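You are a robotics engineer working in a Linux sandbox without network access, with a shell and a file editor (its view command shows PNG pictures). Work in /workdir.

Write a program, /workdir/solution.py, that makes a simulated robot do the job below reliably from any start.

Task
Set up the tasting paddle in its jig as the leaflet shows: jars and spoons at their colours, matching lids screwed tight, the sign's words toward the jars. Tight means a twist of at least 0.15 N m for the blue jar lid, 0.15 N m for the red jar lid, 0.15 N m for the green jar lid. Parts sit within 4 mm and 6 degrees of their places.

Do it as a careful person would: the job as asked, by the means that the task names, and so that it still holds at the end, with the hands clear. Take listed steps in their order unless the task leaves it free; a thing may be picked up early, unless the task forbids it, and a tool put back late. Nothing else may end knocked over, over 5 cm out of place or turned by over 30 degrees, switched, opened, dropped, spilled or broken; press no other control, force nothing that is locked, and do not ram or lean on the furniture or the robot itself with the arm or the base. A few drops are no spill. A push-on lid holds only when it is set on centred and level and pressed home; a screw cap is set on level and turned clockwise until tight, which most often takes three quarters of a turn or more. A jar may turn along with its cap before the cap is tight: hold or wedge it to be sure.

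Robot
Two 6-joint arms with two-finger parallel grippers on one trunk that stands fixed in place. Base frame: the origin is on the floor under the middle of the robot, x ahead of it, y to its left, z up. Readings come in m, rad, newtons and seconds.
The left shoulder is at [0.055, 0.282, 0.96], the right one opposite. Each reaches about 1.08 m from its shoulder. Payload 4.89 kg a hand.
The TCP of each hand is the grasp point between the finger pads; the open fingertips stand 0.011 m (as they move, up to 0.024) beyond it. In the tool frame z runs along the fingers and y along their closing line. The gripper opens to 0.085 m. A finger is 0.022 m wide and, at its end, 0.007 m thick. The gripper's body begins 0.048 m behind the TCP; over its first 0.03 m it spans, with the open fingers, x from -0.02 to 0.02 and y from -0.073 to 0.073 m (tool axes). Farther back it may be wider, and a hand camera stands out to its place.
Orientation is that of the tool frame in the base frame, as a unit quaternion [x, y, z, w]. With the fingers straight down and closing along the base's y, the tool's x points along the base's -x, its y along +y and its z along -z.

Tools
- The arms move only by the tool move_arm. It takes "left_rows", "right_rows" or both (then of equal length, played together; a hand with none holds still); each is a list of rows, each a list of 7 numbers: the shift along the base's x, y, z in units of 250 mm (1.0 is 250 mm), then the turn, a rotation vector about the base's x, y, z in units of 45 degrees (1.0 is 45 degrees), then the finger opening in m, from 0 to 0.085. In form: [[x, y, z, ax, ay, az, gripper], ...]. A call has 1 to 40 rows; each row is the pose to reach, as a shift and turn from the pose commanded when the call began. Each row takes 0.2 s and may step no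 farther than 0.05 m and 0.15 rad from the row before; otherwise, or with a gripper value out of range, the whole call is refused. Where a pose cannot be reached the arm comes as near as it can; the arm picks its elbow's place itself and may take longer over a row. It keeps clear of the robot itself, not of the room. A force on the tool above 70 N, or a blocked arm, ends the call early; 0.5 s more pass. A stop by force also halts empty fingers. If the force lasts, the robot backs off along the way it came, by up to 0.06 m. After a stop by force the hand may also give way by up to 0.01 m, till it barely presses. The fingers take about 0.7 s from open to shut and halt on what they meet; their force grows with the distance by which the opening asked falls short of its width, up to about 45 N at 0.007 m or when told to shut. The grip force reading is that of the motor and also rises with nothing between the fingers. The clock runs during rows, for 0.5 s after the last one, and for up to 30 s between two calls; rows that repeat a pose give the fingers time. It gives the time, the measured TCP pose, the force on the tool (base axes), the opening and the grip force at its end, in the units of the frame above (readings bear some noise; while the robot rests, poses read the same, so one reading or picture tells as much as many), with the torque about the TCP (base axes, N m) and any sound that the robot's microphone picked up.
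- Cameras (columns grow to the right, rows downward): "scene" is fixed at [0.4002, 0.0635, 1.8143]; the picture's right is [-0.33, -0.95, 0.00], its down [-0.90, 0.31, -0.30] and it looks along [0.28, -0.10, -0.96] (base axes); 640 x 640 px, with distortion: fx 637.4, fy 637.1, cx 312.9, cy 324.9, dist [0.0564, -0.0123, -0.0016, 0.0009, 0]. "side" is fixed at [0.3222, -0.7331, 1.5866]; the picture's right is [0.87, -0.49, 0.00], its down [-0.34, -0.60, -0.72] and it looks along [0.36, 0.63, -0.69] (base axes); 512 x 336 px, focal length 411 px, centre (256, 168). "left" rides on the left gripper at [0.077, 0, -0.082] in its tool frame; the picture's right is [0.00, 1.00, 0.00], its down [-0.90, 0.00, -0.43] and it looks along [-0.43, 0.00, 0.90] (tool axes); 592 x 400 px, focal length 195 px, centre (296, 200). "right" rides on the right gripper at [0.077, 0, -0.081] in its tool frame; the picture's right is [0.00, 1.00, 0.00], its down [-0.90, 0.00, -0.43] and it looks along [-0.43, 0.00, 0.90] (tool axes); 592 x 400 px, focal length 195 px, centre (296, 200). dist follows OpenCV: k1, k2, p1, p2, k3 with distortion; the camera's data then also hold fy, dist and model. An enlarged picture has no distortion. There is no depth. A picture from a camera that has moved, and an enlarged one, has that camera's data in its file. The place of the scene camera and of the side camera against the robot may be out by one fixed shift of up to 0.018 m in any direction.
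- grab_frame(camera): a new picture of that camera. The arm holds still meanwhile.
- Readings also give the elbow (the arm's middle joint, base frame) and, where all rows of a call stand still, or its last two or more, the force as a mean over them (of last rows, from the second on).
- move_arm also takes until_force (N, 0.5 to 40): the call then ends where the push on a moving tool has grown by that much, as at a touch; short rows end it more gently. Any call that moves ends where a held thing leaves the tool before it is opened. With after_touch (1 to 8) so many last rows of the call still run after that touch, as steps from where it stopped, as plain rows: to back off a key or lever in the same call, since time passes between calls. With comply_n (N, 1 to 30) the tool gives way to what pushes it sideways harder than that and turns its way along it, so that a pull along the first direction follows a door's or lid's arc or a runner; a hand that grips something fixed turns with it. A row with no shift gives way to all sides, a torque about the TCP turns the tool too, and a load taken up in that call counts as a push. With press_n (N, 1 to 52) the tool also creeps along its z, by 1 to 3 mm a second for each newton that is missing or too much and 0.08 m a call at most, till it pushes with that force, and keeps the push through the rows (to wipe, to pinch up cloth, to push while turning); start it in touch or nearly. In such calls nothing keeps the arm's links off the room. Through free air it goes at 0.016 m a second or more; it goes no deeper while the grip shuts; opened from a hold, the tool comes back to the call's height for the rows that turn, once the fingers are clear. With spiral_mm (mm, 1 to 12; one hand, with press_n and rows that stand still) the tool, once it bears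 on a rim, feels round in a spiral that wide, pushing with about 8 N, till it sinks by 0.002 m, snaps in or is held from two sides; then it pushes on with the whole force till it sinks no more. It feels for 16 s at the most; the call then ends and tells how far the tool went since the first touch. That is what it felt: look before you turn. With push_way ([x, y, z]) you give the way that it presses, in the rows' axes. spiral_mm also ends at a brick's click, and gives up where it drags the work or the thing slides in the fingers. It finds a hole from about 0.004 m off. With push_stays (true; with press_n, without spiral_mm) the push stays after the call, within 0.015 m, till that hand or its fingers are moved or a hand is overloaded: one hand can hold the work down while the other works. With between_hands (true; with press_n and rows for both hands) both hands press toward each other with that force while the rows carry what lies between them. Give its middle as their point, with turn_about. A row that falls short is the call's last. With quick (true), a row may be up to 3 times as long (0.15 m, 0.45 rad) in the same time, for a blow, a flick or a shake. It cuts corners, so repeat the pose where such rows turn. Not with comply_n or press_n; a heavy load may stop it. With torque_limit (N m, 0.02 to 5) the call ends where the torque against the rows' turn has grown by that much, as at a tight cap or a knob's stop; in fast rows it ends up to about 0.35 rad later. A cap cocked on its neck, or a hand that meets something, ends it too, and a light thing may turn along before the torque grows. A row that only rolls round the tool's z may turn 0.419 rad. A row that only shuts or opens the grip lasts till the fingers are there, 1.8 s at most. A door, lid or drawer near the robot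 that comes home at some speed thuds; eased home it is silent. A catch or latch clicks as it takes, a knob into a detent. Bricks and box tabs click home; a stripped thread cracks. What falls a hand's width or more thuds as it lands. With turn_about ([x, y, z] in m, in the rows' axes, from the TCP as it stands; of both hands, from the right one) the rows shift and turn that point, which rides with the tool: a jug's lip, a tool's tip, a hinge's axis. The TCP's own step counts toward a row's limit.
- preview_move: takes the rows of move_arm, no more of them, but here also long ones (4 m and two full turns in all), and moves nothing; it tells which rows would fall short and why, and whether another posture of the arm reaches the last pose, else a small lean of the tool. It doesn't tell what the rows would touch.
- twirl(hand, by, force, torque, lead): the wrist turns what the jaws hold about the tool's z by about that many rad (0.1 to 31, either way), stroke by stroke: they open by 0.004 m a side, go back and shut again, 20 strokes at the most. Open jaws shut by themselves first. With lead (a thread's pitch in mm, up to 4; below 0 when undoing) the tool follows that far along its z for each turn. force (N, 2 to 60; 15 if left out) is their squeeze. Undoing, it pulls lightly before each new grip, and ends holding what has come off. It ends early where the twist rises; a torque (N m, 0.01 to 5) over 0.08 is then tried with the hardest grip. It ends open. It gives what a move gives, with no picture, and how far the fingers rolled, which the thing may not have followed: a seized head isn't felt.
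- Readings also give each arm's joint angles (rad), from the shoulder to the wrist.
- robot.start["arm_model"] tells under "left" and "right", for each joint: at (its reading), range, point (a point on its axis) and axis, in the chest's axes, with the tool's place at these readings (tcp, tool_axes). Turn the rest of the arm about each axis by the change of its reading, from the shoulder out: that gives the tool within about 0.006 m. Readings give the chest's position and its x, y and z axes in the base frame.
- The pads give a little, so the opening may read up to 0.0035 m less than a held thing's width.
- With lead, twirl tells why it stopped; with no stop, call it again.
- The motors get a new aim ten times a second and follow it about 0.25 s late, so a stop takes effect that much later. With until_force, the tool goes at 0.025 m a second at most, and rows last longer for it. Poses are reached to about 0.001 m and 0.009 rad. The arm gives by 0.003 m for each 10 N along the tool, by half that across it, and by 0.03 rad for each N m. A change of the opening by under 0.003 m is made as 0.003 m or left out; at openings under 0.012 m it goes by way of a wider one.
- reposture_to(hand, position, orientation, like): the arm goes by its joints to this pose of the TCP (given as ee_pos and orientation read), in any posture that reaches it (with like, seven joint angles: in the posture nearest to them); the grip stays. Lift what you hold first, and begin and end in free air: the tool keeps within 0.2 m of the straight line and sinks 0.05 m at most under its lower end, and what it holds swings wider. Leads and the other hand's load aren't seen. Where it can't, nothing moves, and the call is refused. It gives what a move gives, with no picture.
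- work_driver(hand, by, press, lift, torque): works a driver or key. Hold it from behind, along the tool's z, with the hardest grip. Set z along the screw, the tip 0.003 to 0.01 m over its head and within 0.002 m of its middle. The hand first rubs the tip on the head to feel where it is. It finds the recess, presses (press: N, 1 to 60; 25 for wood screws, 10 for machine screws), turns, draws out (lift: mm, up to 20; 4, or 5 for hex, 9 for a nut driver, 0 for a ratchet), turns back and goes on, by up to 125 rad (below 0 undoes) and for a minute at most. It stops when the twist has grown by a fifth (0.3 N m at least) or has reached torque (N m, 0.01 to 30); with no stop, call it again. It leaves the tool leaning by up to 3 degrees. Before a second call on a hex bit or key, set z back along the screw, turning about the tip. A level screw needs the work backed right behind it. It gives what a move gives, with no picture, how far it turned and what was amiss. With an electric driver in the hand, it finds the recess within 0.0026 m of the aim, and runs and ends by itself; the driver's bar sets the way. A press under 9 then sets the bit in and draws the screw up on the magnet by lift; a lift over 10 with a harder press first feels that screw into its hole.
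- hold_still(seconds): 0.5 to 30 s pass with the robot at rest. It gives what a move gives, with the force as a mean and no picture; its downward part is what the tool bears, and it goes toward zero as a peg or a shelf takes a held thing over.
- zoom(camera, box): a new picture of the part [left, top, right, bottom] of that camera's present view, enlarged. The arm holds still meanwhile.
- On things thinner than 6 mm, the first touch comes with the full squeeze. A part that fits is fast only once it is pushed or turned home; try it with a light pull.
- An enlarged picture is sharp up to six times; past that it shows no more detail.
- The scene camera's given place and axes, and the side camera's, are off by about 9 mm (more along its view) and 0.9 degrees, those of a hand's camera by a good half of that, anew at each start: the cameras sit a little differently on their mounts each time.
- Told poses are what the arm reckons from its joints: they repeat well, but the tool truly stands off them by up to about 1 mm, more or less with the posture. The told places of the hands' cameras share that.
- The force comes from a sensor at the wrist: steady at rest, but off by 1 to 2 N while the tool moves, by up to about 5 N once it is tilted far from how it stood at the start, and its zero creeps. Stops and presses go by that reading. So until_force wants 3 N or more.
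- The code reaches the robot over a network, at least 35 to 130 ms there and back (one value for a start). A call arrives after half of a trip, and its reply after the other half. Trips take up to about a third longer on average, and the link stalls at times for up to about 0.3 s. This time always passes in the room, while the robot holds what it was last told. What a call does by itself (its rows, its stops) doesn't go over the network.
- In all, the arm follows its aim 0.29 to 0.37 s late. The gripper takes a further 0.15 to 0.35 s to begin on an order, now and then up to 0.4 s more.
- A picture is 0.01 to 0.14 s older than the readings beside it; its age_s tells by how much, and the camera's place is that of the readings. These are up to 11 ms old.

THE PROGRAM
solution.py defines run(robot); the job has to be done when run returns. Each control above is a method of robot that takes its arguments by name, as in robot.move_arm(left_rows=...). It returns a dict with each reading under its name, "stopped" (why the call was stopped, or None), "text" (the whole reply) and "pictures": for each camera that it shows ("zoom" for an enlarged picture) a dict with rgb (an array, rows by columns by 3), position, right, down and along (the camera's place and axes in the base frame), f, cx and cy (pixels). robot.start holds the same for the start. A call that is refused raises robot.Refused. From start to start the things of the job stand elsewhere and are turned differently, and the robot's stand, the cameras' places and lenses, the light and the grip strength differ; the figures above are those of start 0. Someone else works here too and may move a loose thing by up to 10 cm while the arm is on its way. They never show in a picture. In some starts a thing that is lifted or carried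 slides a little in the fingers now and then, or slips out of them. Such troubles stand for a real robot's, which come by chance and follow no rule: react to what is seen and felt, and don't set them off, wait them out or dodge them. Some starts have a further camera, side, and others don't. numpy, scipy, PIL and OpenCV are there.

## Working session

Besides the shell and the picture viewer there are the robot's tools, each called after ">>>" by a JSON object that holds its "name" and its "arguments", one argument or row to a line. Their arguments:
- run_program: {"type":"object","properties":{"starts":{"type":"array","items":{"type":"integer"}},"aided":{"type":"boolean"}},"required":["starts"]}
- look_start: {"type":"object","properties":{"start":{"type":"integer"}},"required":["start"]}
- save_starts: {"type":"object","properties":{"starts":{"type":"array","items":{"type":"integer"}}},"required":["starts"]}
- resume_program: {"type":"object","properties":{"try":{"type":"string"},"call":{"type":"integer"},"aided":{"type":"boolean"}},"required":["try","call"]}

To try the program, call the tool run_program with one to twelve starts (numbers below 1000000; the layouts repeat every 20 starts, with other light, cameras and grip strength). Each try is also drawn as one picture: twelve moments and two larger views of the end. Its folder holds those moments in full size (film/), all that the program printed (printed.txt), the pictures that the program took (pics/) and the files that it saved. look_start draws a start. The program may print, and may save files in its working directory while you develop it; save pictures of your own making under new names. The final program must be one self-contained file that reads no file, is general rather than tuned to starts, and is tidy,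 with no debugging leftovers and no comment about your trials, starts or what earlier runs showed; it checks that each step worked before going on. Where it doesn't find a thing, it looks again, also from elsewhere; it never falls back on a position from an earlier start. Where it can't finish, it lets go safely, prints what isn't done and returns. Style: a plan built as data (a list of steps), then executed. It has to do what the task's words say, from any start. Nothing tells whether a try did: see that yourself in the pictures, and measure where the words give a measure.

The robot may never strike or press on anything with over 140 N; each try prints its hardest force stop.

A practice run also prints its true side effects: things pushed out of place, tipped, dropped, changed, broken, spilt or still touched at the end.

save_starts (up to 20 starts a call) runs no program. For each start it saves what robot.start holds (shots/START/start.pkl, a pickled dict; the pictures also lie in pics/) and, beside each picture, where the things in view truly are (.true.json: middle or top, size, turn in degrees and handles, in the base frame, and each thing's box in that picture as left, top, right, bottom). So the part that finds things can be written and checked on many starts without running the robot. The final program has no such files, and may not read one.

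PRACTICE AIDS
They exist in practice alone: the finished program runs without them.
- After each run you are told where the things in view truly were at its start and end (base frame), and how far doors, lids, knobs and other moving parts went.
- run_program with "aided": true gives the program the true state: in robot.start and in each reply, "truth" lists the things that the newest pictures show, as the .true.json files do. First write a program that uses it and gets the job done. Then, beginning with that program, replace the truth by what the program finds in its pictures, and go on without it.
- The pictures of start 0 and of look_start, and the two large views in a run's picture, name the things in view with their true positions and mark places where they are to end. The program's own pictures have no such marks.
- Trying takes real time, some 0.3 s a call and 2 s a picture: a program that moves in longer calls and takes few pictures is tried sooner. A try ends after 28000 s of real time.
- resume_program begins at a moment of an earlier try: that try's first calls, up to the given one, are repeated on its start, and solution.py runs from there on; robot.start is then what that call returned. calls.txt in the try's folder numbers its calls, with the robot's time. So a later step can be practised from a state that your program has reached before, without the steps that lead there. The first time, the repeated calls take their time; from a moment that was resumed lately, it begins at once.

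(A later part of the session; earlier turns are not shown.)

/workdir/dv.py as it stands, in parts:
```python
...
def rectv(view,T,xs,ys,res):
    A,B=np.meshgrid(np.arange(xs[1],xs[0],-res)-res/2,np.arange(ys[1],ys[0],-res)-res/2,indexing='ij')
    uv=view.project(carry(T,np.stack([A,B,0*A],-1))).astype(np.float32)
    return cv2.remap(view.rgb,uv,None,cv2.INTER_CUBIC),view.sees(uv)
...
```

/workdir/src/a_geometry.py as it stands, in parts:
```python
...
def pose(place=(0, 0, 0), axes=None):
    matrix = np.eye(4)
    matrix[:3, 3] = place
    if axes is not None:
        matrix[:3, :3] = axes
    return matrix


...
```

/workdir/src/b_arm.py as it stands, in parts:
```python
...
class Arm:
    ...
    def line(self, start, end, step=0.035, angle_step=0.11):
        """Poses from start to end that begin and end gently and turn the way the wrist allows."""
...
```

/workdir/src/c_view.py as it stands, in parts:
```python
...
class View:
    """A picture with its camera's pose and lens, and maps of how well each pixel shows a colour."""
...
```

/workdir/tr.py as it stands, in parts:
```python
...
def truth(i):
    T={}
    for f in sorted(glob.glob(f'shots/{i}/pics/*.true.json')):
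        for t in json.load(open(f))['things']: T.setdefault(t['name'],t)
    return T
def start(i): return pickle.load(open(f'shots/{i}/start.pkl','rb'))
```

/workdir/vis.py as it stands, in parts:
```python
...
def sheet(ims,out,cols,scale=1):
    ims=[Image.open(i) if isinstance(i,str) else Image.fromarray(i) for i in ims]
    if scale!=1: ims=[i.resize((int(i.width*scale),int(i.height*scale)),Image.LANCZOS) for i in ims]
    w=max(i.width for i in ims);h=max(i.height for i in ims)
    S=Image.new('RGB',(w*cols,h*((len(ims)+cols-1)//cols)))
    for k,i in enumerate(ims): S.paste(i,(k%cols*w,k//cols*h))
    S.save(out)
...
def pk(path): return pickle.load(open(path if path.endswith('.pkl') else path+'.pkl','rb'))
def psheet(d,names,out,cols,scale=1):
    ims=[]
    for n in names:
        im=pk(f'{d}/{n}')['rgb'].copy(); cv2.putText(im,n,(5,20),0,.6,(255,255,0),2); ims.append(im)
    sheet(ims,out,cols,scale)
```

```bash
cd /workdir && cat src/c_view.py dv.py dev_head.py e4.py
```

```text
# ---------------------------------------------------------------- the hand's shape, in the tool's frame

def fingertip(opening):
    """How far the fingertips stand beyond the TCP."""
    return float(np.sqrt(0.057 ** 2 - (opening / 2 - 0.0062) ** 2) - 0.033)


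def slab(half_x, corners):
    return np.array([(x, y, z) for x in (-half_x, half_x) for y, z in corners])


def box(xs, ys, zs):
    return np.array([(x, y, z) for x in xs for y in ys for z in zs])


def finger_pieces(opening):
    """Convex pieces of the fingers and the palm, each as its corners."""
    face, tip = opening / 2, fingertip(opening)
    elbow = 0.064 + 0.012 * opening / 0.085
    half = [slab(0.011, [(face, tip), (face + 0.007, tip), (face + 0.0135, tip - 0.006),
                         (face + 0.0135, tip - 0.04), (face, tip - 0.04)]),
            slab(0.0195, [(face, tip - 0.04), (face + 0.031, tip - 0.044), (elbow, tip - 0.09),
                          (elbow, -0.095), (0.004, -0.095)])]
    return half + [piece * [1, -1, 1] for piece in half] + [box((-0.02, 0.02), (-0.03, 0.03), (-0.048, -0.095))]


def hand_points(opening):
    """Points on the edges of the fingers, the gripper's body and its fittings."""
    round_ = np.arange(8) * 45 * DEG
    pieces = finger_pieces(opening) + [box((0.064, 0.1), (-0.018, 0.018), (-0.078, -0.112)),
                                       box((0.03, 0.07), (-0.008, 0.008), (-0.1, -0.125)),
                                       box((-0.062, -0.035), (-0.02, 0.02), (-0.073, -0.12))]
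    points = [ring(0.041, -depth, round_) for depth in np.arange(0.08, 0.2, 0.02)]
    for piece in pieces:
        first, second = np.triu_indices(len(piece), 1)
        points += [piece] + [piece[first] * t + piece[second] * (1 - t) for t in (1 / 3, 2 / 3)]
    return np.vstack(points)


# ---------------------------------------------------------------- pictures

class View:
    """A picture with its camera's pose and lens, and maps of how well each pixel shows a colour."""

    def __init__(self, picture, mount_error=None):
        self.rgb = picture["rgb"]
        self.size = np.array(self.rgb.shape[1::-1])
        axes = np.stack([picture[name] for name in ("right", "down", "along")], 1)
        self.told = pose(picture["position"], Rotation.from_matrix(axes).as_matrix())
        self.pose = self.told if mount_error is None else self.told @ mount_error
        self.focal = np.array([picture["f"], picture.get("fy") or picture["f"]], float)
        self.centre = np.array([picture["cx"], picture["cy"]], float) - 0.5
        self.dist = picture.get("dist")
        self.open_sight = np.ones(self.rgb.shape[:2], np.float32)
        self.maps = {}

    @property
    def eye(self):
        return self.pose[:3, 3]

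    def pixels(self, local):
        """Where points given in the camera's frame show."""
        flat = local[..., :2] / np.maximum(local[..., 2:], 1e-3)
        if self.dist is not None:
            k1, k2, p1, p2, k3 = self.dist
            x, y = np.moveaxis(np.clip(flat, -1.5, 1.5), -1, 0)
            r2 = x * x + y * y
            radial = 1 + r2 * (k1 + r2 * (k2 + r2 * k3))
            flat = np.stack([x * radial + 2 * p1 * x * y + p2 * (r2 + 2 * x * x),
                             y * radial + p1 * (r2 + 2 * y * y) + 2 * p2 * x * y], -1)
        return flat * self.focal + self.centre

    def project(self, points):
        return self.pixels(carry(inverse(self.pose), points))

    def rays(self, pixels):
        """The directions, in the base frame, in which pixels look."""
        wanted = np.asarray(pixels, float)
        local = np.concatenate([(wanted - self.centre) / self.focal, np.ones(wanted.shape[:-1] + (1,))], -1)
        for _ in range(4):
            local[..., :2] += (wanted - self.pixels(local)) / self.focal
        return local @ self.pose[:3, :3].T

    def on_level(self, pixels, height):
        rays = self.rays(pixels)
        return self.eye + rays * ((height - self.eye[2]) / np.minimum(rays[..., 2:], -1e-3))

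    def hide(self, corners):
        """Mark what lies behind a convex body as unseen."""
        local = carry(inverse(self.pose), corners)
        local[:, 2] = np.maximum(local[:, 2], 0.01)
        hull = cv2.convexHull(np.clip(self.pixels(local), -20000, 20000).astype(np.int32))
        cv2.fillConvexPoly(self.open_sight, hull, 0.0)

    def map(self, name):
        """Maps built from ratios of the colour channels, so that shadows leave them nearly alone."""
        if not self.maps:
            red, green, blue = cv2.split(np.log(cv2.GaussianBlur(self.rgb.astype(np.float32), (0, 0), 0.8) + 8))
            self.maps = {"blue": np.minimum(blue - red, 2 * (blue - green)),
                         "green": np.minimum(green - red, 2 * (green - blue)),
                         "red": red - green - np.maximum(green - blue, 0),
                         "amber": np.minimum(green - blue, 2 * (red - green)),
                         "dark": -(red + green + blue) / 3}
        return self.maps[name]

    def sample(self, image, pixels, outside=0.0):
        flat = np.asarray(pixels, np.float32).reshape(-1, 2)
        padded = np.resize(flat, (len(flat) // 512 + 1, 512, 2))
        values = cv2.remap(image, padded, None, cv2.INTER_LINEAR, borderMode=cv2.BORDER_CONSTANT, borderValue=outside)
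        return values.ravel()[:len(flat)].reshape(np.shape(pixels)[:-1])

    def sees(self, pixels):
        return self.sample(self.open_sight, pixels) > 0.99


class Outline:
    """Points along a thing's edges, with the edge's direction, the way out, and the map that drops there."""

    def __init__(self):
        self.parts = []

    def add(self, channel, points, along, outward):
        points = np.asarray(points, float).reshape(-1, 3)
        self.parts.append((np.full(len(points), channel, "U6"), points,
                           np.broadcast_to(along, points.shape), np.broadcast_to(outward, points.shape)))

    def segment(self, channel, start, end, outward, spacing=0.003):
        start, end = np.array(start, float), np.array(end, float)
        count = max(2, round(length(end - start) / spacing))
        self.add(channel, start + np.outer((np.arange(count) + 1) / (count + 1), end - start), unit(end - start), outward)

    def rectangle(self, channel, middle, half_a, half_b):
        for along, out in ((half_a, half_b), (half_a, -half_b), (half_b, half_a), (half_b, -half_a)):
            self.segment(channel, middle + out - along, middle + out + along, unit(out))

    def arc(self, channel, radius, height, angles, outward):
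        """outward: the radial and the axial part of the way out."""
        radial = ring(1, 0, angles)
        self.add(channel, ring(radius, height, angles), np.cross(Z, radial), outward[0] * radial + outward[1] * Z)

    def arrays(self):
        return [np.concatenate(column) for column in zip(*self.parts)]


def match_edges(view, outline, placed, reach):
    """For each outline point in sight, the edge found within reach (m) across it."""
    channels, points, along, outward = outline.arrays()
    local = carry(placed, points)
    spots = view.pixels(local)
    tangents, ways_out = (view.pixels(local + 1e-4 * way @ placed[:3, :3].T) - spots for way in (along, outward))
    normals = tangents[:, ::-1] * [1, -1] / np.maximum(np.linalg.norm(tangents, axis=1, keepdims=True), 1e-9)
    normals *= np.where(np.sum(normals * ways_out, 1) < 0, -1, 1)[:, None]
    scales = np.maximum(local[:, 2], 0.02) / view.focal[0]
    span = max(3.0, reach / np.median(scales))
    steps = np.arange(-int(span) - 2, int(span) + 3)
    lines = spots[:, None] + steps[:, None] * normals[:, None]
    profiles = np.zeros(lines.shape[:2])
    for channel in set(channels):
        profiles[channels == channel] = view.sample(view.map(channel), lines[channels == channel])
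    seen = view.sees(lines)
    drops = (profiles[:, :-4] + profiles[:, 1:-3] - profiles[:, 3:-1] - profiles[:, 4:]) / 2
    drops *= seen[:, :-4] & seen[:, 4:]
    steps = steps[2:-2]
    best = np.clip(np.argmax(np.minimum(drops, 0.3 + 0.3 * drops) * np.exp(-(steps / span) ** 2), 1), 1, len(steps) - 2)
    before, peak, after = (drops[np.arange(len(best)), best + k] for k in (-1, 0, 1))
    offsets = steps[best] + np.clip((after - before) / np.maximum(2 * (2 * peak - before - after), 1e-6), -1, 1)
    keep = seen[:, len(steps) // 2:len(steps) // 2 + 5].all(1) & (local[:, 2] > 0.02)
    return {"points": points[keep], "targets": (spots + offsets[:, None] * normals)[keep], "normals": normals[keep],
            "scales": scales[keep], "weights": np.clip((peak[keep] - 0.04) / 0.12, 0, 1)}


def fit_edges(views, outline_for, placing, spreads, reaches):
    """Fit a model's edges to pictures.

    placing(numbers) gives the model's pose in each view's camera frame, and spreads how far each number may
    be from zero. Gives the numbers, and the share of the edge points in sight that met an edge, for each view.
    """
    spreads = np.array(spreads, float)
    numbers = np.zeros(len(spreads))
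    shares = [0.0] * len(views)
    for reach in reaches:
        matches = [match_edges(view, outline_for(inverse(placed)[:3, 3]), placed, reach)
                   for view, placed in zip(views, placing(numbers))]

        def misses(trial):
            return [np.sum((view.pixels(carry(placed, m["points"])) - m["targets"]) * m["normals"], 1) * m["scales"]
                    for view, placed, m in zip(views, placing(trial), matches)]

        trust = np.concatenate([m["weights"] for m in matches])
        for limit in (1.2 * reach, 0.7 * reach, 0.5 * reach):
            now = np.concatenate(misses(numbers))
            slopes = np.stack([(np.concatenate(misses(numbers + 1e-6 * e)) - now) / 1e-6 for e in np.eye(len(numbers))], 1)
            weights = trust * np.clip(1 - (now / limit) ** 2, 0, 1) ** 2 / (0.7 * reach) ** 2
            numbers -= np.linalg.solve(slopes.T @ (slopes * weights[:, None]) + np.diag(spreads ** -2),
                                       slopes.T @ (weights * now) + numbers / spreads ** 2)
        shares = [np.sum((np.abs(miss) < np.maximum(0.0005, m["scales"])) & (m["weights"] > 0.25)) / max(len(miss), 8)
                  for miss, m in zip(misses(numbers), matches)]
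    return numbers, shares
import os; os.environ["OMP_NUM_THREADS"]=os.environ["OPENBLAS_NUM_THREADS"]="1"
import glob,pickle,os,sys
from PIL import Image
exec(''.join(open(f).read() for f in sorted(glob.glob('/workdir/src/*.py'))))
np.set_printoptions(precision=4,suppress=True,linewidth=200)
from vis import sheet,pk
def draw(view,outline,T,col=(255,255,0),im=None,r=1):
    im=view.rgb.copy() if im is None else im
    ch,p,a,o=outline.arrays()
    for u in view.project(carry(T,p)):
        if abs(u).max()<3000: cv2.circle(im,(int(round(u[0]*8)),int(round(u[1]*8))),r*8,col if view.sees(u) else (255,0,255),-1,cv2.LINE_AA,3)
    return im
def rectv(view,T,xs,ys,res):
    A,B=np.meshgrid(np.arange(xs[1],xs[0],-res)-res/2,np.arange(ys[1],ys[0],-res)-res/2,indexing='ij')
    uv=view.project(carry(T,np.stack([A,B,0*A],-1))).astype(np.float32)
    return cv2.remap(view.rgb,uv,None,cv2.INTER_CUBIC),view.sees(uv)
DS=['008_start0','008_start7','009_start2','009_start4','009_start12','009_start19']
cv2.setNumThreads(1)


# ---- development only
import pickle
np.set_printoptions(precision=4, suppress=True, linewidth=200)
TRUTH = {}
def note_truth(r):
    for t in r.get("truth") or []: TRUTH[t["name"]] = t
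def look_pose(arm,target,yaw,lean,dist,off=(0,-.2)):
    R=pointing(yaw*DEG,lean*DEG); cam=R@arm.mount
    d=cam[:3,:3]@unit(np.array([off[0],off[1],1.]))
    return pose(np.array(target)-d*dist-cam[:3,3])@R
def run(robot):
    note_truth(robot.start)
    A={s:Arm(robot,s) for s in('left','right')}
    def save(name,r,cam,arm=None):
        note_truth(r);p=dict(r['pictures'].get('zoom') or r['pictures'][cam]);p['cam']=cam;p['truth']=dict(TRUTH)
        if arm: p['goal']=arm.goal;p['meas']=arm.measured;p['open']=arm.opening
        pickle.dump(p,open(name+'.pkl','wb'))
    def zoom(arm,name,P,half):
        cam=arm.goal@arm.mount;uv=arm.lens.project(P,cam);k=max(34,half*195/length(cam[:3,3]-P))
        w=min(k*1.48,296);k=w/1.48;c=np.clip(uv,[w,k],[592-w,400-k])
        save(name,robot.zoom(camera=arm.side,box=[int(c[0]-w),int(c[1]-k),int(c[0]+w),int(c[1]+k)]),arm.side,arm)
    park={'left':shift(.45,.5,1.05)@pointing(),'right':shift(.45,-.5,1.05)@pointing()}
    for s in A: A[s].go(park[s])
    save('scene',robot.grab_frame(camera='scene'),'scene')
    C=lambda n:np.array(TRUTH[n]['centre'])
    pad=C('tasting sign')+[-.073,-.26,0];pad[2]=.774
    for s,sg in(('left',1),('right',-1)):
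        a=A[s]
        for k,(yaw,lean,dist) in enumerate([(0,10,.26),(-90,15,.26),(-45,30,.28),(0,35,.30),(60,0,.26),(0,-5,.24),(90,-20,.26),(-30,10,.24)]):
            T=look_pose(a,pad+[-.015,0,0],yaw*sg,lean,dist)
            q=a.solve(T)
            if q is None: continue
            st=a.go(T)
            zoom(a,f'cal_{s}{k}',pad+[-.015,0,0],.10 if abs(yaw)<40 else .13)
        T=look_pose(a,pad+[-.09,.27*sg,-.02],-20*sg,15,.36);a.go(T);save(f'over_{s}',robot.grab_frame(camera=s),s,a);zoom(a,f'overz_{s}',pad+[-.09,.27*sg,-.02],.17)
        for c in('blue','red','green'):
            P=C(f'{c} sample jar' if sg>0 else f'{c} jar lid')
            for k,(yaw,lean) in enumerate([(-50*sg,20),(30*sg,15)]):
                T=look_pose(a,P,yaw,lean,.24)
                if a.solve(T) is None: print('no',c,k);continue
                a.go(T);zoom(a,f'{"jar" if sg>0 else "lid"}_{c}{k}',P,.04)
        a.go(park[s])
    if abs(pad[1]-.125)<.001 and abs(pad[0]-.81)<.001:
        l,r=A['left'],A['right']
        r.go(shift(.55,-.15,1.0)@pointing(-90*DEG,-60*DEG)@np.eye(4)) if False else None
        l.go(shift(.55,.25,1.0)@pointing())
        r.go(shift(.55,-.1,1.02)@pointing(90*DEG,55*DEG))
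        for g in (.085,.046,.006):
            l.set_grip(g)
            for yaw in (0,-90):
                l.go(shift(.55,.25,1.0)@pointing(yaw*DEG))
                zoom(r,f'hand_{int(g*1000)}_{yaw}',np.array([.55,.25,1.08]),.13)
```

```bash
cd /workdir && cat t1.py t1b.py t3.py tr.py vis.py
```

```text
from dv import *
def paddle_outline(eye):
    o=Outline()
    for c,y in (('blue',.078),('red',0),('green',-.078)):
        o.rectangle(c,np.array([-.0515,y,0]),X*.0075,Y*.031)
        o.rectangle(c,np.array([.0105,y-.034,0]),X*.0025,Y*.007)
    o.rectangle('dark',np.array([.048,0,0]),X*.003,Y*.0455)
    for c,y in (('blue',.078),('red',0),('green',-.078)): o.rectangle('dark',np.array([.018,y-.034,0]),X*.003,Y*.0065)
    for out,half,run in ((X,.065,Y*.115),(-X,.065,Y*.115),(Y,.135,X*.045),(-Y,.135,X*.045)):
        if eye@out<half: o.segment('dark',out*half-run,out*half+run,out,.006)
    return o
acc=0;cnt=0
for d in DS:
  for s in('left','right'):
    ps=[pk(f) for f in sorted(glob.glob(f'runs/{d}/cal_{s}*.pkl'))]
    P0=pose(np.array(ps[0]['truth']['tasting sign']['centre'])*[1,1,0]+[-.073,-.26,.774])
    res=[]
    for mode in ('cam',):
        vs=[View(p) for p in ps]
        if mode=='goal':
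            m=inverse(ps[0]['goal'])@vs[0].told
            for v,p in zip(vs,ps): v.told=p['goal']@m
        def placing(n): return [inverse(v.told@nudge(n[:6]))@P0@nudge(np.r_[n[6:9],0,0,n[9]]) for v in vs]
        n,sh=fit_edges(vs,paddle_outline,placing,[.006]*3+[.012]*3+[.01]*3+[.02],[.012,.008,.006,.004,.003,.002,.0015,.0015])
        Pw=P0@nudge(np.r_[n[6:9],0,0,n[9]]);dev=[]
        for v in vs:
            v.pose=v.told@nudge(n[:6])
            k,s1=fit_edges([v],paddle_outline,lambda k:[inverse(v.pose)@Pw@nudge(k)],[.003]*3+[.003]*3,[.002,.001,.001]);dev.append(k[:3])
            if mode=='cam':
                im,ok=rectv(v,Pw@nudge(k),(-.075,.075),(-.145,.145),.0002);acc=acc+im*ok[...,None].astype(float);cnt=cnt+ok
        print(d,s,mode,(n[:3]*1e3).round(1),(n[3:6]/DEG).round(2),'pad',(n[6:9]*1e3).round(2),round(n[9]/DEG,2),np.mean(sh).round(2),'dev',(np.std(dev,0)*1e3).round(2),(np.array(dev)[:,2]*1e3).round(1))
A=(acc/np.maximum(cnt,1)[...,None]).astype(np.uint8);np.save('tmp/avg.npy',A);Image.fromarray(A).save('tmp/a.png')
from dv import *
def paddle_outline(eye):
    o=Outline()
    for c,y in (('blue',.078),('red',0),('green',-.078)):
        o.rectangle(c,np.array([-.0513,y,0]),X*.0075,Y*.031)
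        o.rectangle(c,np.array([.0105,y-.034,0]),X*.0025,Y*.007)
    o.rectangle('dark',np.array([.048,0,0]),X*.003,Y*.0455)
    for c,y in (('blue',.078),('red',0),('green',-.078)): o.rectangle('dark',np.array([.018,y-.034,0]),X*.003,Y*.0065)
    for out,half,run in ((X,.065,Y*.115),(-X,.065,Y*.115),(Y,.135,X*.045),(-Y,.135,X*.045)):
        if eye@out<half: o.segment('dark',out*half-run,out*half+run,out,.006)
    return o
acc=0;cnt=0;CAL={}
for d in DS:
  for s in('left','right'):
    ps=[pk(f) for f in sorted(glob.glob(f'runs/{d}/cal_{s}*.pkl'))]
    P0=pose(np.array(ps[0]['truth']['tasting sign']['centre'])*[1,1,0]+[-.073,-.26,.774])
    res=[]
    for mode in ('cam',):
        vs=[View(p) for p in ps]
        if mode=='goal':
            m=inverse(ps[0]['goal'])@vs[0].told
            for v,p in zip(vs,ps): v.told=p['goal']@m
        def placing(n): return [inverse(v.told@nudge(n[:6]))@P0@nudge(np.r_[n[6:9],0,0,n[9]]) for v in vs]
        n,sh=fit_edges(vs,paddle_outline,placing,[.006]*3+[.012]*3+[.01]*3+[.02],[.012,.008,.006,.004,.003,.002,.0015,.0015])
        Pw=P0@nudge(np.r_[n[6:9],0,0,n[9]]);dev=[]
        CAL[d,s]=(nudge(n[:6]),Pw)
        for v in []:
            v.pose=v.told@nudge(n[:6])
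            k,s1=fit_edges([v],paddle_outline,lambda k:[inverse(v.pose)@Pw@nudge(k)],[.003]*3+[.003]*3,[.002,.001,.001]);dev.append(k[:3])
            if mode=='cam':
                im,ok=rectv(v,Pw@nudge(k),(-.075,.075),(-.145,.145),.0002);acc=acc+im*ok[...,None].astype(float);cnt=cnt+ok
        0 and print(d,s,mode,(n[:3]*1e3).round(1),(n[3:6]/DEG).round(2),'pad',(n[6:9]*1e3).round(2),round(n[9]/DEG,2),np.mean(sh).round(2),'dev',(np.std(dev,0)*1e3).round(2),(np.array(dev)[:,2]*1e3).round(1))
pickle.dump(CAL,open('tmp/cal.pkl','wb'))
from dv import *
CAL=pickle.load(open('tmp/cal.pkl','rb'))
from scipy.optimize import least_squares
def jar_outline(c,D):
    b0,b1,rt,zt,rb,zb=D
    def f(eye):
        o=Outline();a0=np.arctan2(eye[1],eye[0]);rho=np.hypot(*eye[:2])
        w=np.arccos(min(.0222/rho,1));A=a0+np.linspace(-1,1,25)*w*.85
        o.arc(c,.0222,b0,A,(0,-1));o.arc(c,.0222,b1,A,(0,1))
        for s in(-1,1):
            p=ring(.0222,0,np.array([a0+s*w]))[0];o.segment(c,p+Z*b0,p+Z*b1,unit(p),.002)
        o.arc('amber',rt,zt,a0+np.pi+np.linspace(-1,1,21)*1.3,(1,1))
        o.arc('amber',rb,zb,a0+np.linspace(-1,1,21)*w*.7,(1,-1))
        return o
    return f
D=np.array([-.011,.005,.018,.024,.02,-.022]);ims=[]
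for it in range(4):
  data=[]
  for d in DS:
    for c in('blue','red','green'):
        ps=[pk(f) for f in sorted(glob.glob(f'runs/{d}/jar_{c}*.pkl'))];t=ps[0]['truth'][f'{c} sample jar']
        if t['tilt'] or len(ps)<2: continue
        M,Pw=CAL[d,'left'];vs=[View(p,M) for p in ps];T0=pose(t['centre']);T0[2,3]+=Pw[2,3]-.774
        n,sh=fit_edges(vs,jar_outline(c,D),lambda n:[inverse(v.pose)@T0@shift(n[0],n[1]) for v in vs],[.003]*2,[.003,.002,.001])
        T=T0@shift(*n)
        for v in vs:
            P=inverse(v.pose)@T;eye=inverse(P)[:3,3];o=jar_outline(c,D)(eye)
            for k,part in enumerate(o.parts):
                oo=Outline();oo.parts=[part];m=match_edges(v,oo,P,.002 if it<2 else .001)
                if len(m['points']):
                    r=lambda pts:np.sum((v.pixels(carry(P,pts))-m['targets'])*m['normals'],1)*m['scales']
                    rad=m['points']*[1,1,0];rad/=np.linalg.norm(rad,axis=1,keepdims=True)
                    r0=r(m['points']);data.append((k,r0,(r(m['points']+1e-4*rad)-r0)/1e-4,(r(m['points']+1e-4*Z)-r0)/1e-4,m['weights']))
            if it==3 and len(ims)<6 and d in DS[1:4:2]: ims.append(draw(v,o,T))
        if it==3: print(d,c,(n*1e3).round(1),np.round(sh,2))
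  for k,(ir,iz) in {0:(None,0),1:(None,1),2:(None,None),4:(2,3),5:(4,5)}.items():
    r0,jr,jz,w=[np.concatenate([x[i] for x in data if x[0]==k]) for i in range(1,5)]
    s=least_squares(lambda x:w*(r0+jr*x[0]+jz*x[1])*1e3,[0,0],loss='cauchy',f_scale=.3)
    if it==3: print(k,s.x*1e3)
    if ir is not None: D[ir]+=s.x[0];D[iz]+=s.x[1]
    elif iz is not None: D[iz]+=least_squares(lambda x:w*(r0+jz*x[0])*1e3,[0],loss='cauchy',f_scale=.3).x[0]
  print(D*1e3)
sheet(ims,'tmp/a.png',3,.8)
import json,glob,pickle,numpy as np
def truth(i):
    T={}
    for f in sorted(glob.glob(f'shots/{i}/pics/*.true.json')):
        for t in json.load(open(f))['things']: T.setdefault(t['name'],t)
    return T
def start(i): return pickle.load(open(f'shots/{i}/start.pkl','rb'))
import numpy as np, cv2, json
from PIL import Image
def load(path):
    c=json.load(open(path+'.json')); c={k:(np.array(v) if isinstance(v,list) else v) for k,v in c.items()}
    c['rgb']=np.array(Image.open(path+'.png').convert('RGB')); return c
def project(c,P):
    d=np.asarray(P,float)-c['position']; z=d@c['along']; x=d@c['right']/z; y=d@c['down']/z
    if c.get('dist') is not None:
        k1,k2,p1,p2,k3=c['dist']; r=x*x+y*y; s=1+k1*r+k2*r*r+k3*r**3
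        x,y=x*s+2*p1*x*y+p2*(r+2*x*x), y*s+p1*(r+2*y*y)+2*p2*x*y
    return np.stack([c['cx']+c['f']*x,c['cy']+c.get('fy',c['f'])*y],-1)
def rect(c,x0,x1,y0,y1,z,res):
    X,Y=np.meshgrid(np.arange(x1,x0,-res),np.arange(y1,y0,-res),indexing='ij')
    uv=project(c,np.stack([X,Y,np.full_like(X,z)],-1)).astype(np.float32)-0.5
    return cv2.remap(c['rgb'],uv[...,0],uv[...,1],cv2.INTER_CUBIC)
def sheet(ims,out,cols,scale=1):
    ims=[Image.open(i) if isinstance(i,str) else Image.fromarray(i) for i in ims]
    if scale!=1: ims=[i.resize((int(i.width*scale),int(i.height*scale)),Image.LANCZOS) for i in ims]
    w=max(i.width for i in ims);h=max(i.height for i in ims)
    S=Image.new('RGB',(w*cols,h*((len(ims)+cols-1)//cols)))
    for k,i in enumerate(ims): S.paste(i,(k%cols*w,k//cols*h))
    S.save(out)
import pickle,glob,os
def pk(path): return pickle.load(open(path if path.endswith('.pkl') else path+'.pkl','rb'))
def psheet(d,names,out,cols,scale=1):
    ims=[]
    for n in names:
        im=pk(f'{d}/{n}')['rgb'].copy(); cv2.putText(im,n,(5,20),0,.6,(255,255,0),2); ims.append(im)
    sheet(ims,out,cols,scale)
```

View /workdir/start0/pics/000_scene.png

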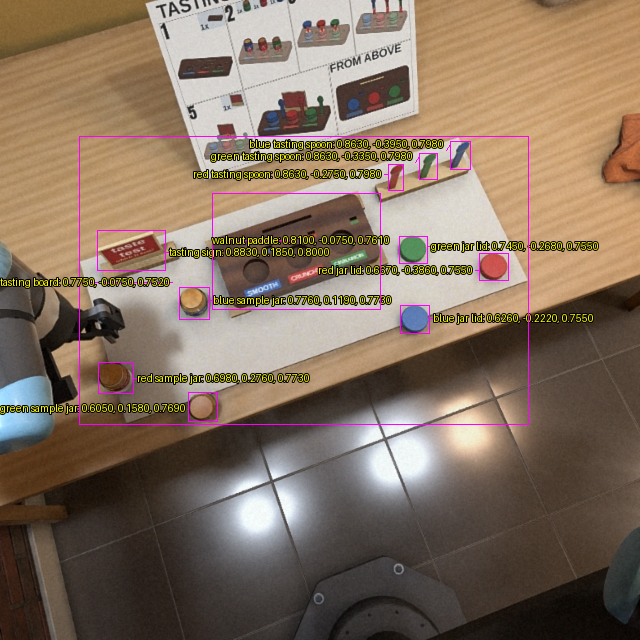

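```bash
cd /workdir && python -c "
from vis import *
import glob
ims=[]
for d in ['008_start0','008_start7','009_start2','009_start4','009_start12','009_start19']:
    ims.append(pk(f'runs/{d}/scene')['rgb'])
sheet(ims,'tmp/a.png',3,.8)
"; nproc; free -g
```

```text
2
               total        used        free      shared  buff/cache   available
Mem:               3           0           3           0           0           3
Swap:              0           0           0
```

View /workdir/tmp/a.png

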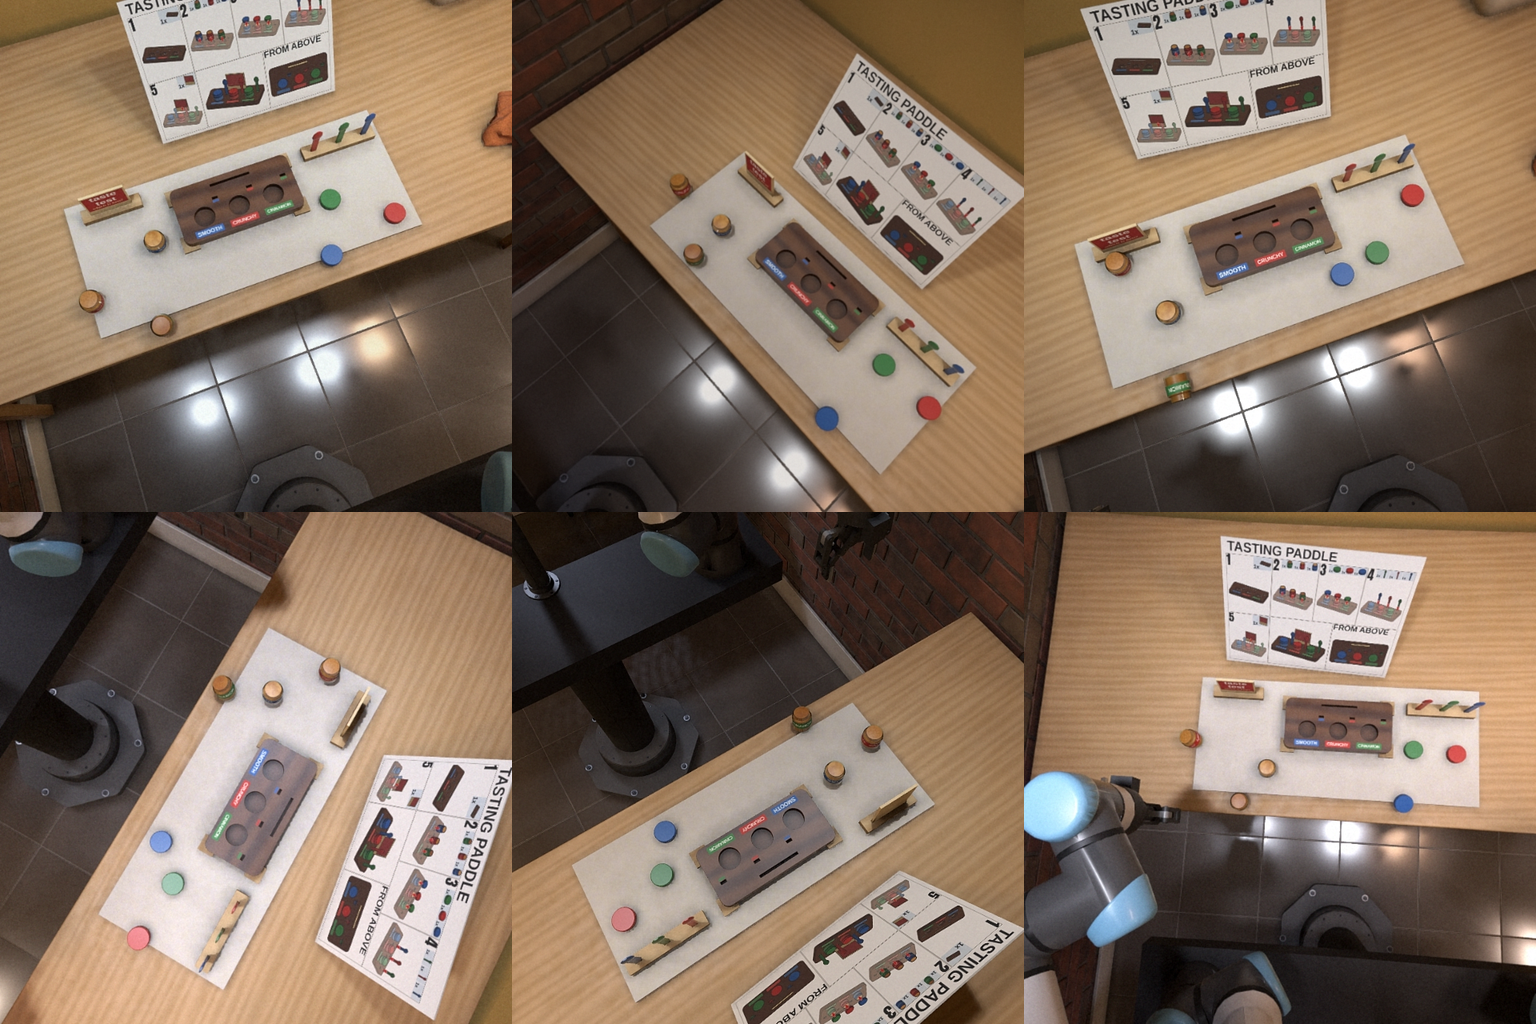

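```bash
cd /workdir && python -c "
from vis import *
import glob
ims=[]
for d in ['008_start0','008_start7','009_start2']:
    for n in ['over_left','overz_left','overz_right']:
        ims.append(pk(f'runs/{d}/{n}')['rgb'])
print([i.shape for i in ims])
sheet(ims,'tmp/a.png',3,.85)
ims=[]
for d in ['008_start0','009_start4','009_start2','009_start12']:
    for n in ['jar_green0','jar_red1','jar_blue0','lid_red0','lid_blue1']:
        try: ims.append(pk(f'runs/{d}/{n}')['rgb'])
        except Exception: ims.append(ims[-1]*0)
sheet(ims,'tmp/b.png',5,.52)
"
```

```text
[(400, 592, 3), (400, 592, 3), (400, 592, 3), (400, 592, 3), (400, 592, 3), (400, 592, 3), (400, 592, 3), (400, 592, 3), (400, 592, 3)]
```

View /workdir/tmp/a.png

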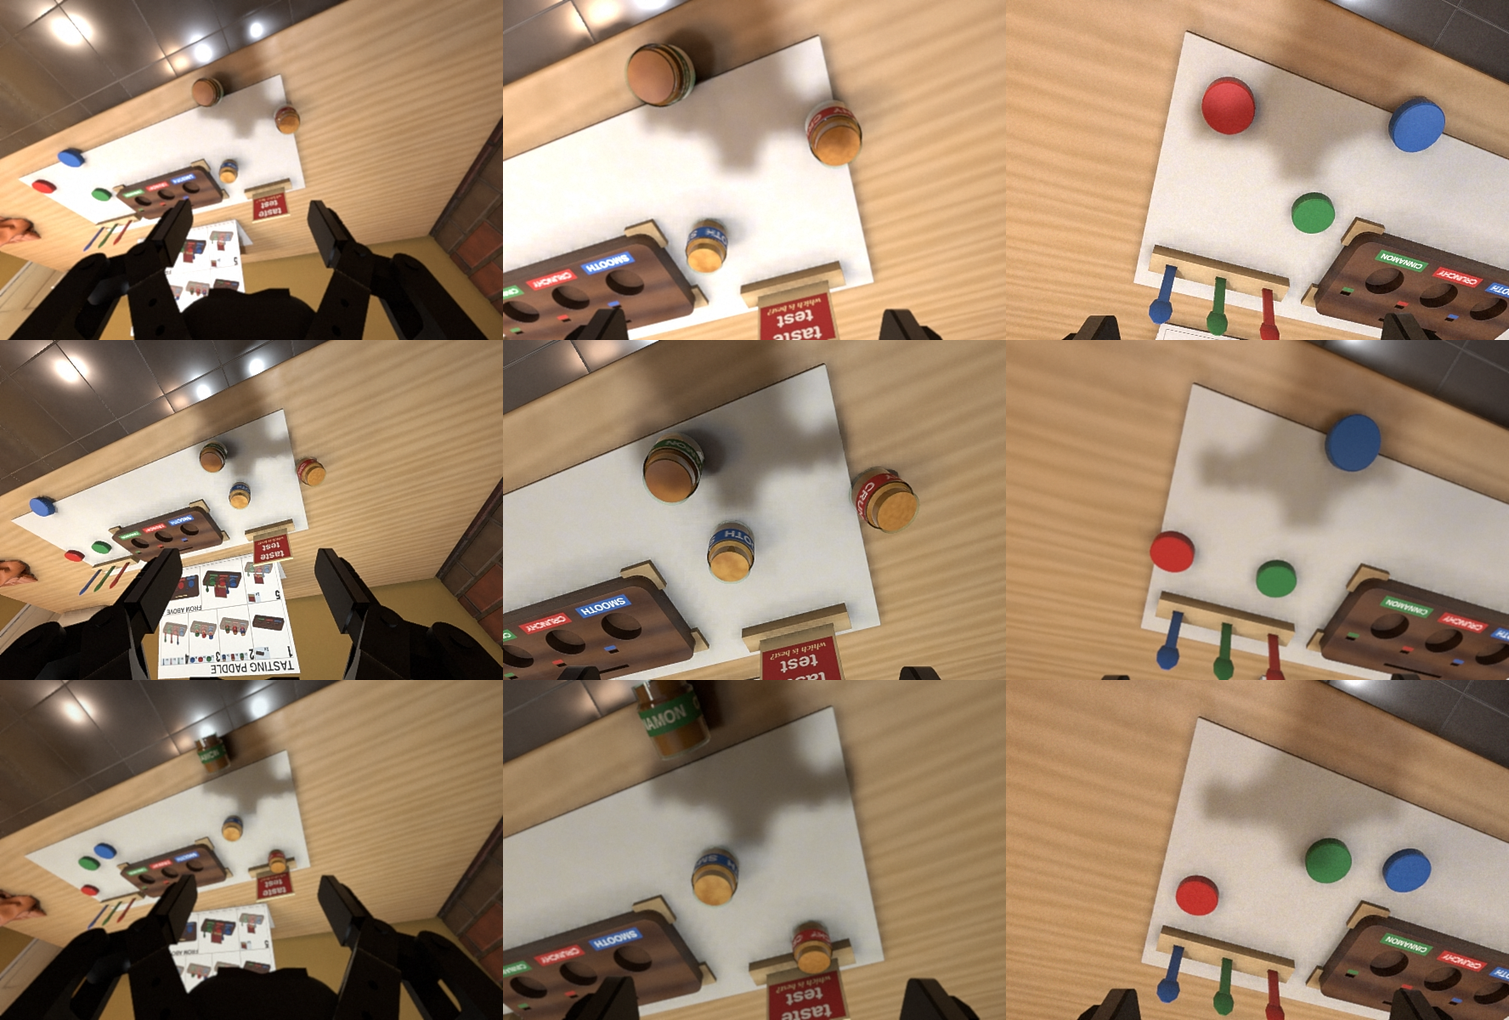

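View /workdir/tmp/b.png

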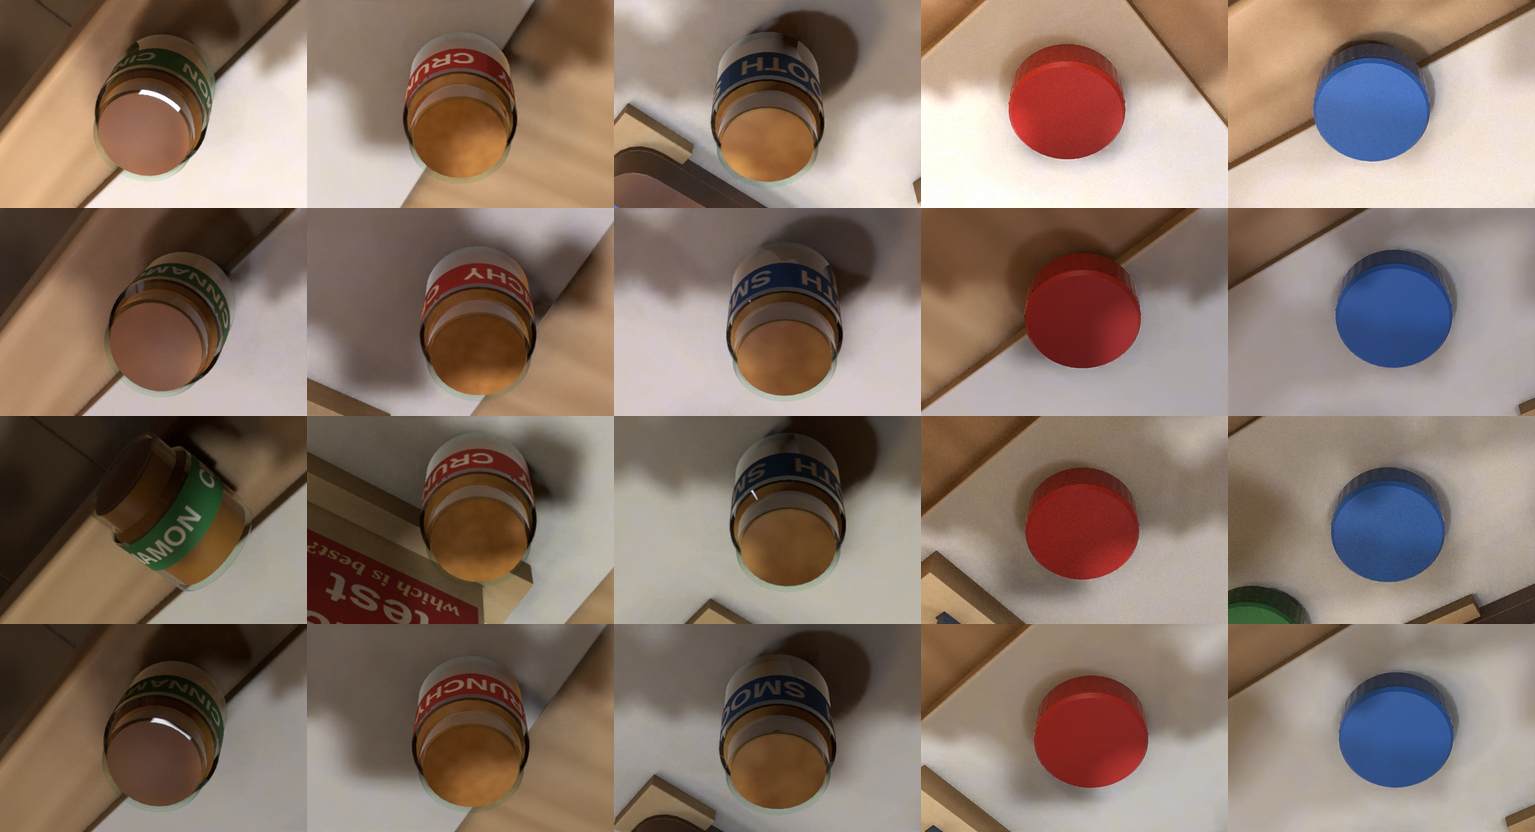

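```bash
cd /workdir && ls runs/007_start9/*.pkl | xargs -n1 basename | tr '\n' ' '; python -c "
from vis import *
psheet('runs/007_start9',['s_front','s_edge','s_held','s_slot','g_front','g_held'],'tmp/a.png',3,.85)
from tr import *
T=truth(0)
for k in T:
    if any(w in k for w in ('leaf','sign','blue','board','paddle','jig','table')): print({a:b for a,b in T[k].items() if a!='box'})
print(list(T))
for i in range(20):
    T=truth(i);s=start(i)
    lf=[k for k in T if 'leaf' in k or 'instr' in k]
    print(i,[ (np.round(np.array(T[k]['centre'])-T['tasting board']['centre'],3),T[k].get('size'),T[k].get('turn')) for k in lf if 'tasting board' in T], np.round(s['left_ee_pos'],2),np.round(s['right_ee_pos'],2))
"
```

```text
g_done.pkl g_front.pkl g_grip.pkl g_held.pkl g_ins.pkl g_over.pkl g_slot.pkl s_done.pkl s_edge.pkl s_front.pkl s_front0.pkl s_grip.pkl s_held.pkl s_ins.pkl s_over.pkl s_side.pkl s_slot.pkl s_spi.pkl {'name': 'blue sample jar', 'centre': [0.776, 0.119, 0.773], 'size': [0.044, 0.044, 0.05], 'yaw': -9.0, 'tilt': 0, 'foot_top_z': [0.748, 0.798]}
{'name': 'blue tasting spoon', 'centre': [0.863, -0.395, 0.798], 'size': [0.024, 0.006, 0.099], 'yaw': -90.0, 'tilt': 2, 'foot_top_z': [0.748, 0.847]}
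{'name': 'tasting sign', 'centre': [0.883, 0.185, 0.8], 'size': [0.09, 0.005, 0.105], 'yaw': -90.0, 'tilt': 2, 'foot_top_z': [0.748, 0.853]}
{'name': 'blue jar lid', 'centre': [0.626, -0.222, 0.755], 'size': [0.046, 0.046, 0.014], 'yaw': -86.0, 'tilt': 0, 'foot_top_z': [0.748, 0.762]}
{'name': 'walnut paddle', 'centre': [0.81, -0.075, 0.761], 'size': [0.27, 0.13, 0.026], 'yaw': -90.0, 'tilt': 0, 'foot_top_z': [0.748, 0.774]}
{'name': 'tasting board', 'centre': [0.775, -0.075, 0.752], 'size': [0.72, 0.3, 0.024], 'yaw': -90.0, 'tilt': 0, 'foot_top_z': [0.74, 0.764]}
['blue sample jar', 'blue tasting spoon', 'red sample jar', 'red tasting spoon', 'green sample jar', 'green tasting spoon', 'tasting sign', 'blue jar lid', 'red jar lid', 'green jar lid', 'walnut paddle', 'tasting board']
0 [] [0.69 0.26 0.99] [ 0.41 -0.59  1.01]
1 [] [0.59 0.46 1.1 ] [ 0.64 -0.08  1.  ]
2 [] [0.51 0.37 1.03] [ 0.6  -0.12  1.08]
3 [] [0.58 0.43 1.03] [ 0.56 -0.07  1.04]
4 [] [0.53 0.35 1.03] [ 0.56 -0.02  1.09]
5 [] [0.55 0.52 1.08] [ 0.56 -0.04  1.01]
6 [] [0.54 0.34 1.  ] [ 0.59 -0.13  1.08]
7 [] [0.6  0.37 1.05] [ 0.56 -0.07  1.06]
8 [] [0.62 0.47 1.09] [ 0.55 -0.08  1.08]
9 [] [0.56 0.26 1.08] [ 0.55 -0.12  1.  ]
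10 [] [0.68 0.44 1.02] [ 0.55 -0.11  1.03]
11 [] [0.58 0.31 1.02] [ 0.64 -0.24  1.01]
12 [] [0.57 0.42 1.07] [ 0.56 -0.    1.08]
13 [] [0.47 0.49 1.04] [ 0.46 -0.49  1.01]
14 [] [0.51 0.38 1.03] [ 0.58 -0.19  1.06]
15 [] [0.49 0.34 1.08] [ 0.55 -0.09  1.02]
16 [] [0.6  0.4  1.01] [ 0.62 -0.12  1.02]
17 [] [0.6  0.5  1.07] [ 0.55 -0.09  1.1 ]
18 [] [0.55 0.46 1.01] [ 0.55 -0.08  1.03]
19 [] [0.56 0.49 1.08] [ 0.56 -0.03  1.04]
```

View /workdir/tmp/a.png

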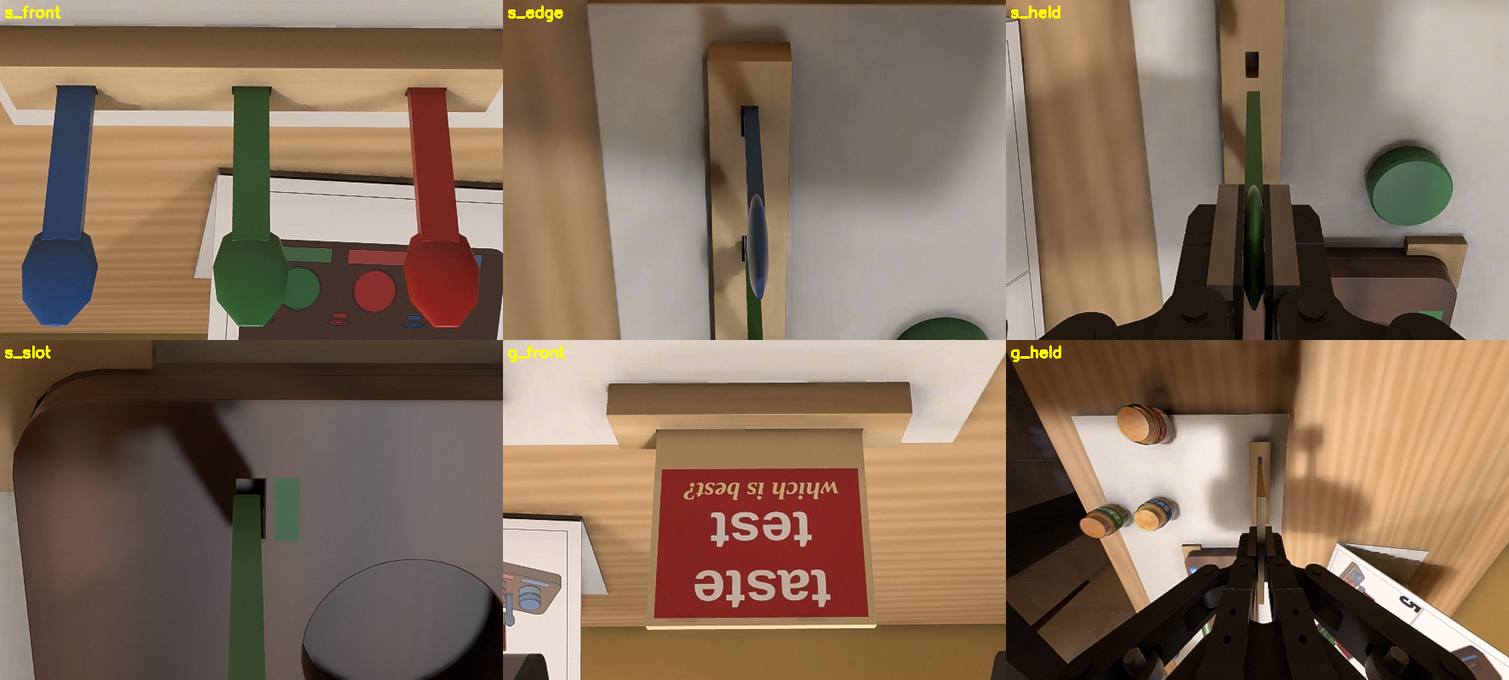

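```bash
cd /workdir && cat > t4.py <<'EOF'
from dv import *
from tr import truth
T=truth(9)
ims=[]
for n,name,ys in(('s_front','green tasting spoon',(-.08,.08)),('g_front','tasting sign',(-.08,.08))):
    v=View(pk('runs/007_start9/'+n));c=np.array(T[name]['centre']);print(c,v.eye-c)
    P=pose(c+[-.0025 if n[0]=='g' else 0,0,0],np.array([Z,Y,-X]).T)
    im,ok=rectv(v,P,(-.06,.06),ys,.0002);im=im.copy()
    for k in range(0,800,50): cv2.line(im,(k,0),(k,8),(255,255,0));cv2.line(im,(0,k),(8,k),(255,255,0))
    ims.append(im)
    m=View({'rgb':im,**{k:pk('runs/007_start9/'+n)[k] for k in('position','right','down','along','f','cx','cy')}})
    if n[0]=='s':
        g=m.map('green')>.3
        for r in range(40,560,10):
            w=np.nonzero(g[r,320:480])[0]
            if len(w): print(round(60-r*.2,1),round((w.max()-w.min()+1)*.2,1),round(80-(w.mean()+320)*.2,1),end=' | ')
        for cc in('red','blue'):
            w=np.nonzero(m.map(cc)[350]>.5)[0];print(cc,80-w.mean()*.2,len(w)*.2)
    else:
        g=m.map('red')>.6;r=np.nonzero(g.sum(1)>100)[0];cc=np.nonzero(g.sum(0)>100)[0];print(60-r[[0,-1]]*.2,80-cc[[0,-1]]*.2)
sheet(ims,'tmp/a.png',2)
EOF
python t4.py
```

```text
[ 0.763 -0.285  0.798] [-0.2413 -0.0012  0.1051]
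50.0 7.0 -2.0 | 48.0 11.4 -2.0 | 46.0 14.4 -2.3 | 44.0 26.4 1.7 | 42.0 28.6 1.8 | 40.0 28.8 1.7 | 38.0 29.2 1.5 | 36.0 29.4 1.4 | 34.0 29.6 1.3 | 32.0 28.0 -0.4 | 30.0 21.8 -2.4 | 28.0 28.2 1.3 | 26.0 22.8 5.5 | 22.0 12.2 -2.4 | 20.0 11.4 -2.4 | 18.0 11.2 -2.3 | 16.0 11.2 -2.3 | 14.0 11.2 -2.3 | 12.0 11.2 -2.3 | 10.0 11.0 -2.4 | 8.0 11.2 -2.3 | 6.0 11.2 -2.3 | 4.0 11.0 -2.4 | 2.0 11.2 -2.3 | 0.0 11.2 -2.3 | -2.0 11.0 -2.4 | -4.0 10.8 -2.3 | -6.0 10.8 -2.3 | -8.0 10.8 -2.3 | -10.0 10.6 -2.4 | -12.0 10.6 -2.4 | -14.0 10.4 -2.3 | -16.0 10.2 -2.4 | -18.0 10.4 -2.3 | -20.0 10.2 -1.9 | -22.0 10.4 -2.1 | -24.0 10.4 -1.4 | -26.0 0.4 -2.7 | red 57.099999999999994 11.600000000000001
blue -62.099999999999994 10.8
[0.783 0.235 0.8  ] [-0.242   0.0002  0.1037]
[ 45.  -18.2] [ 43.  -38.4]
```

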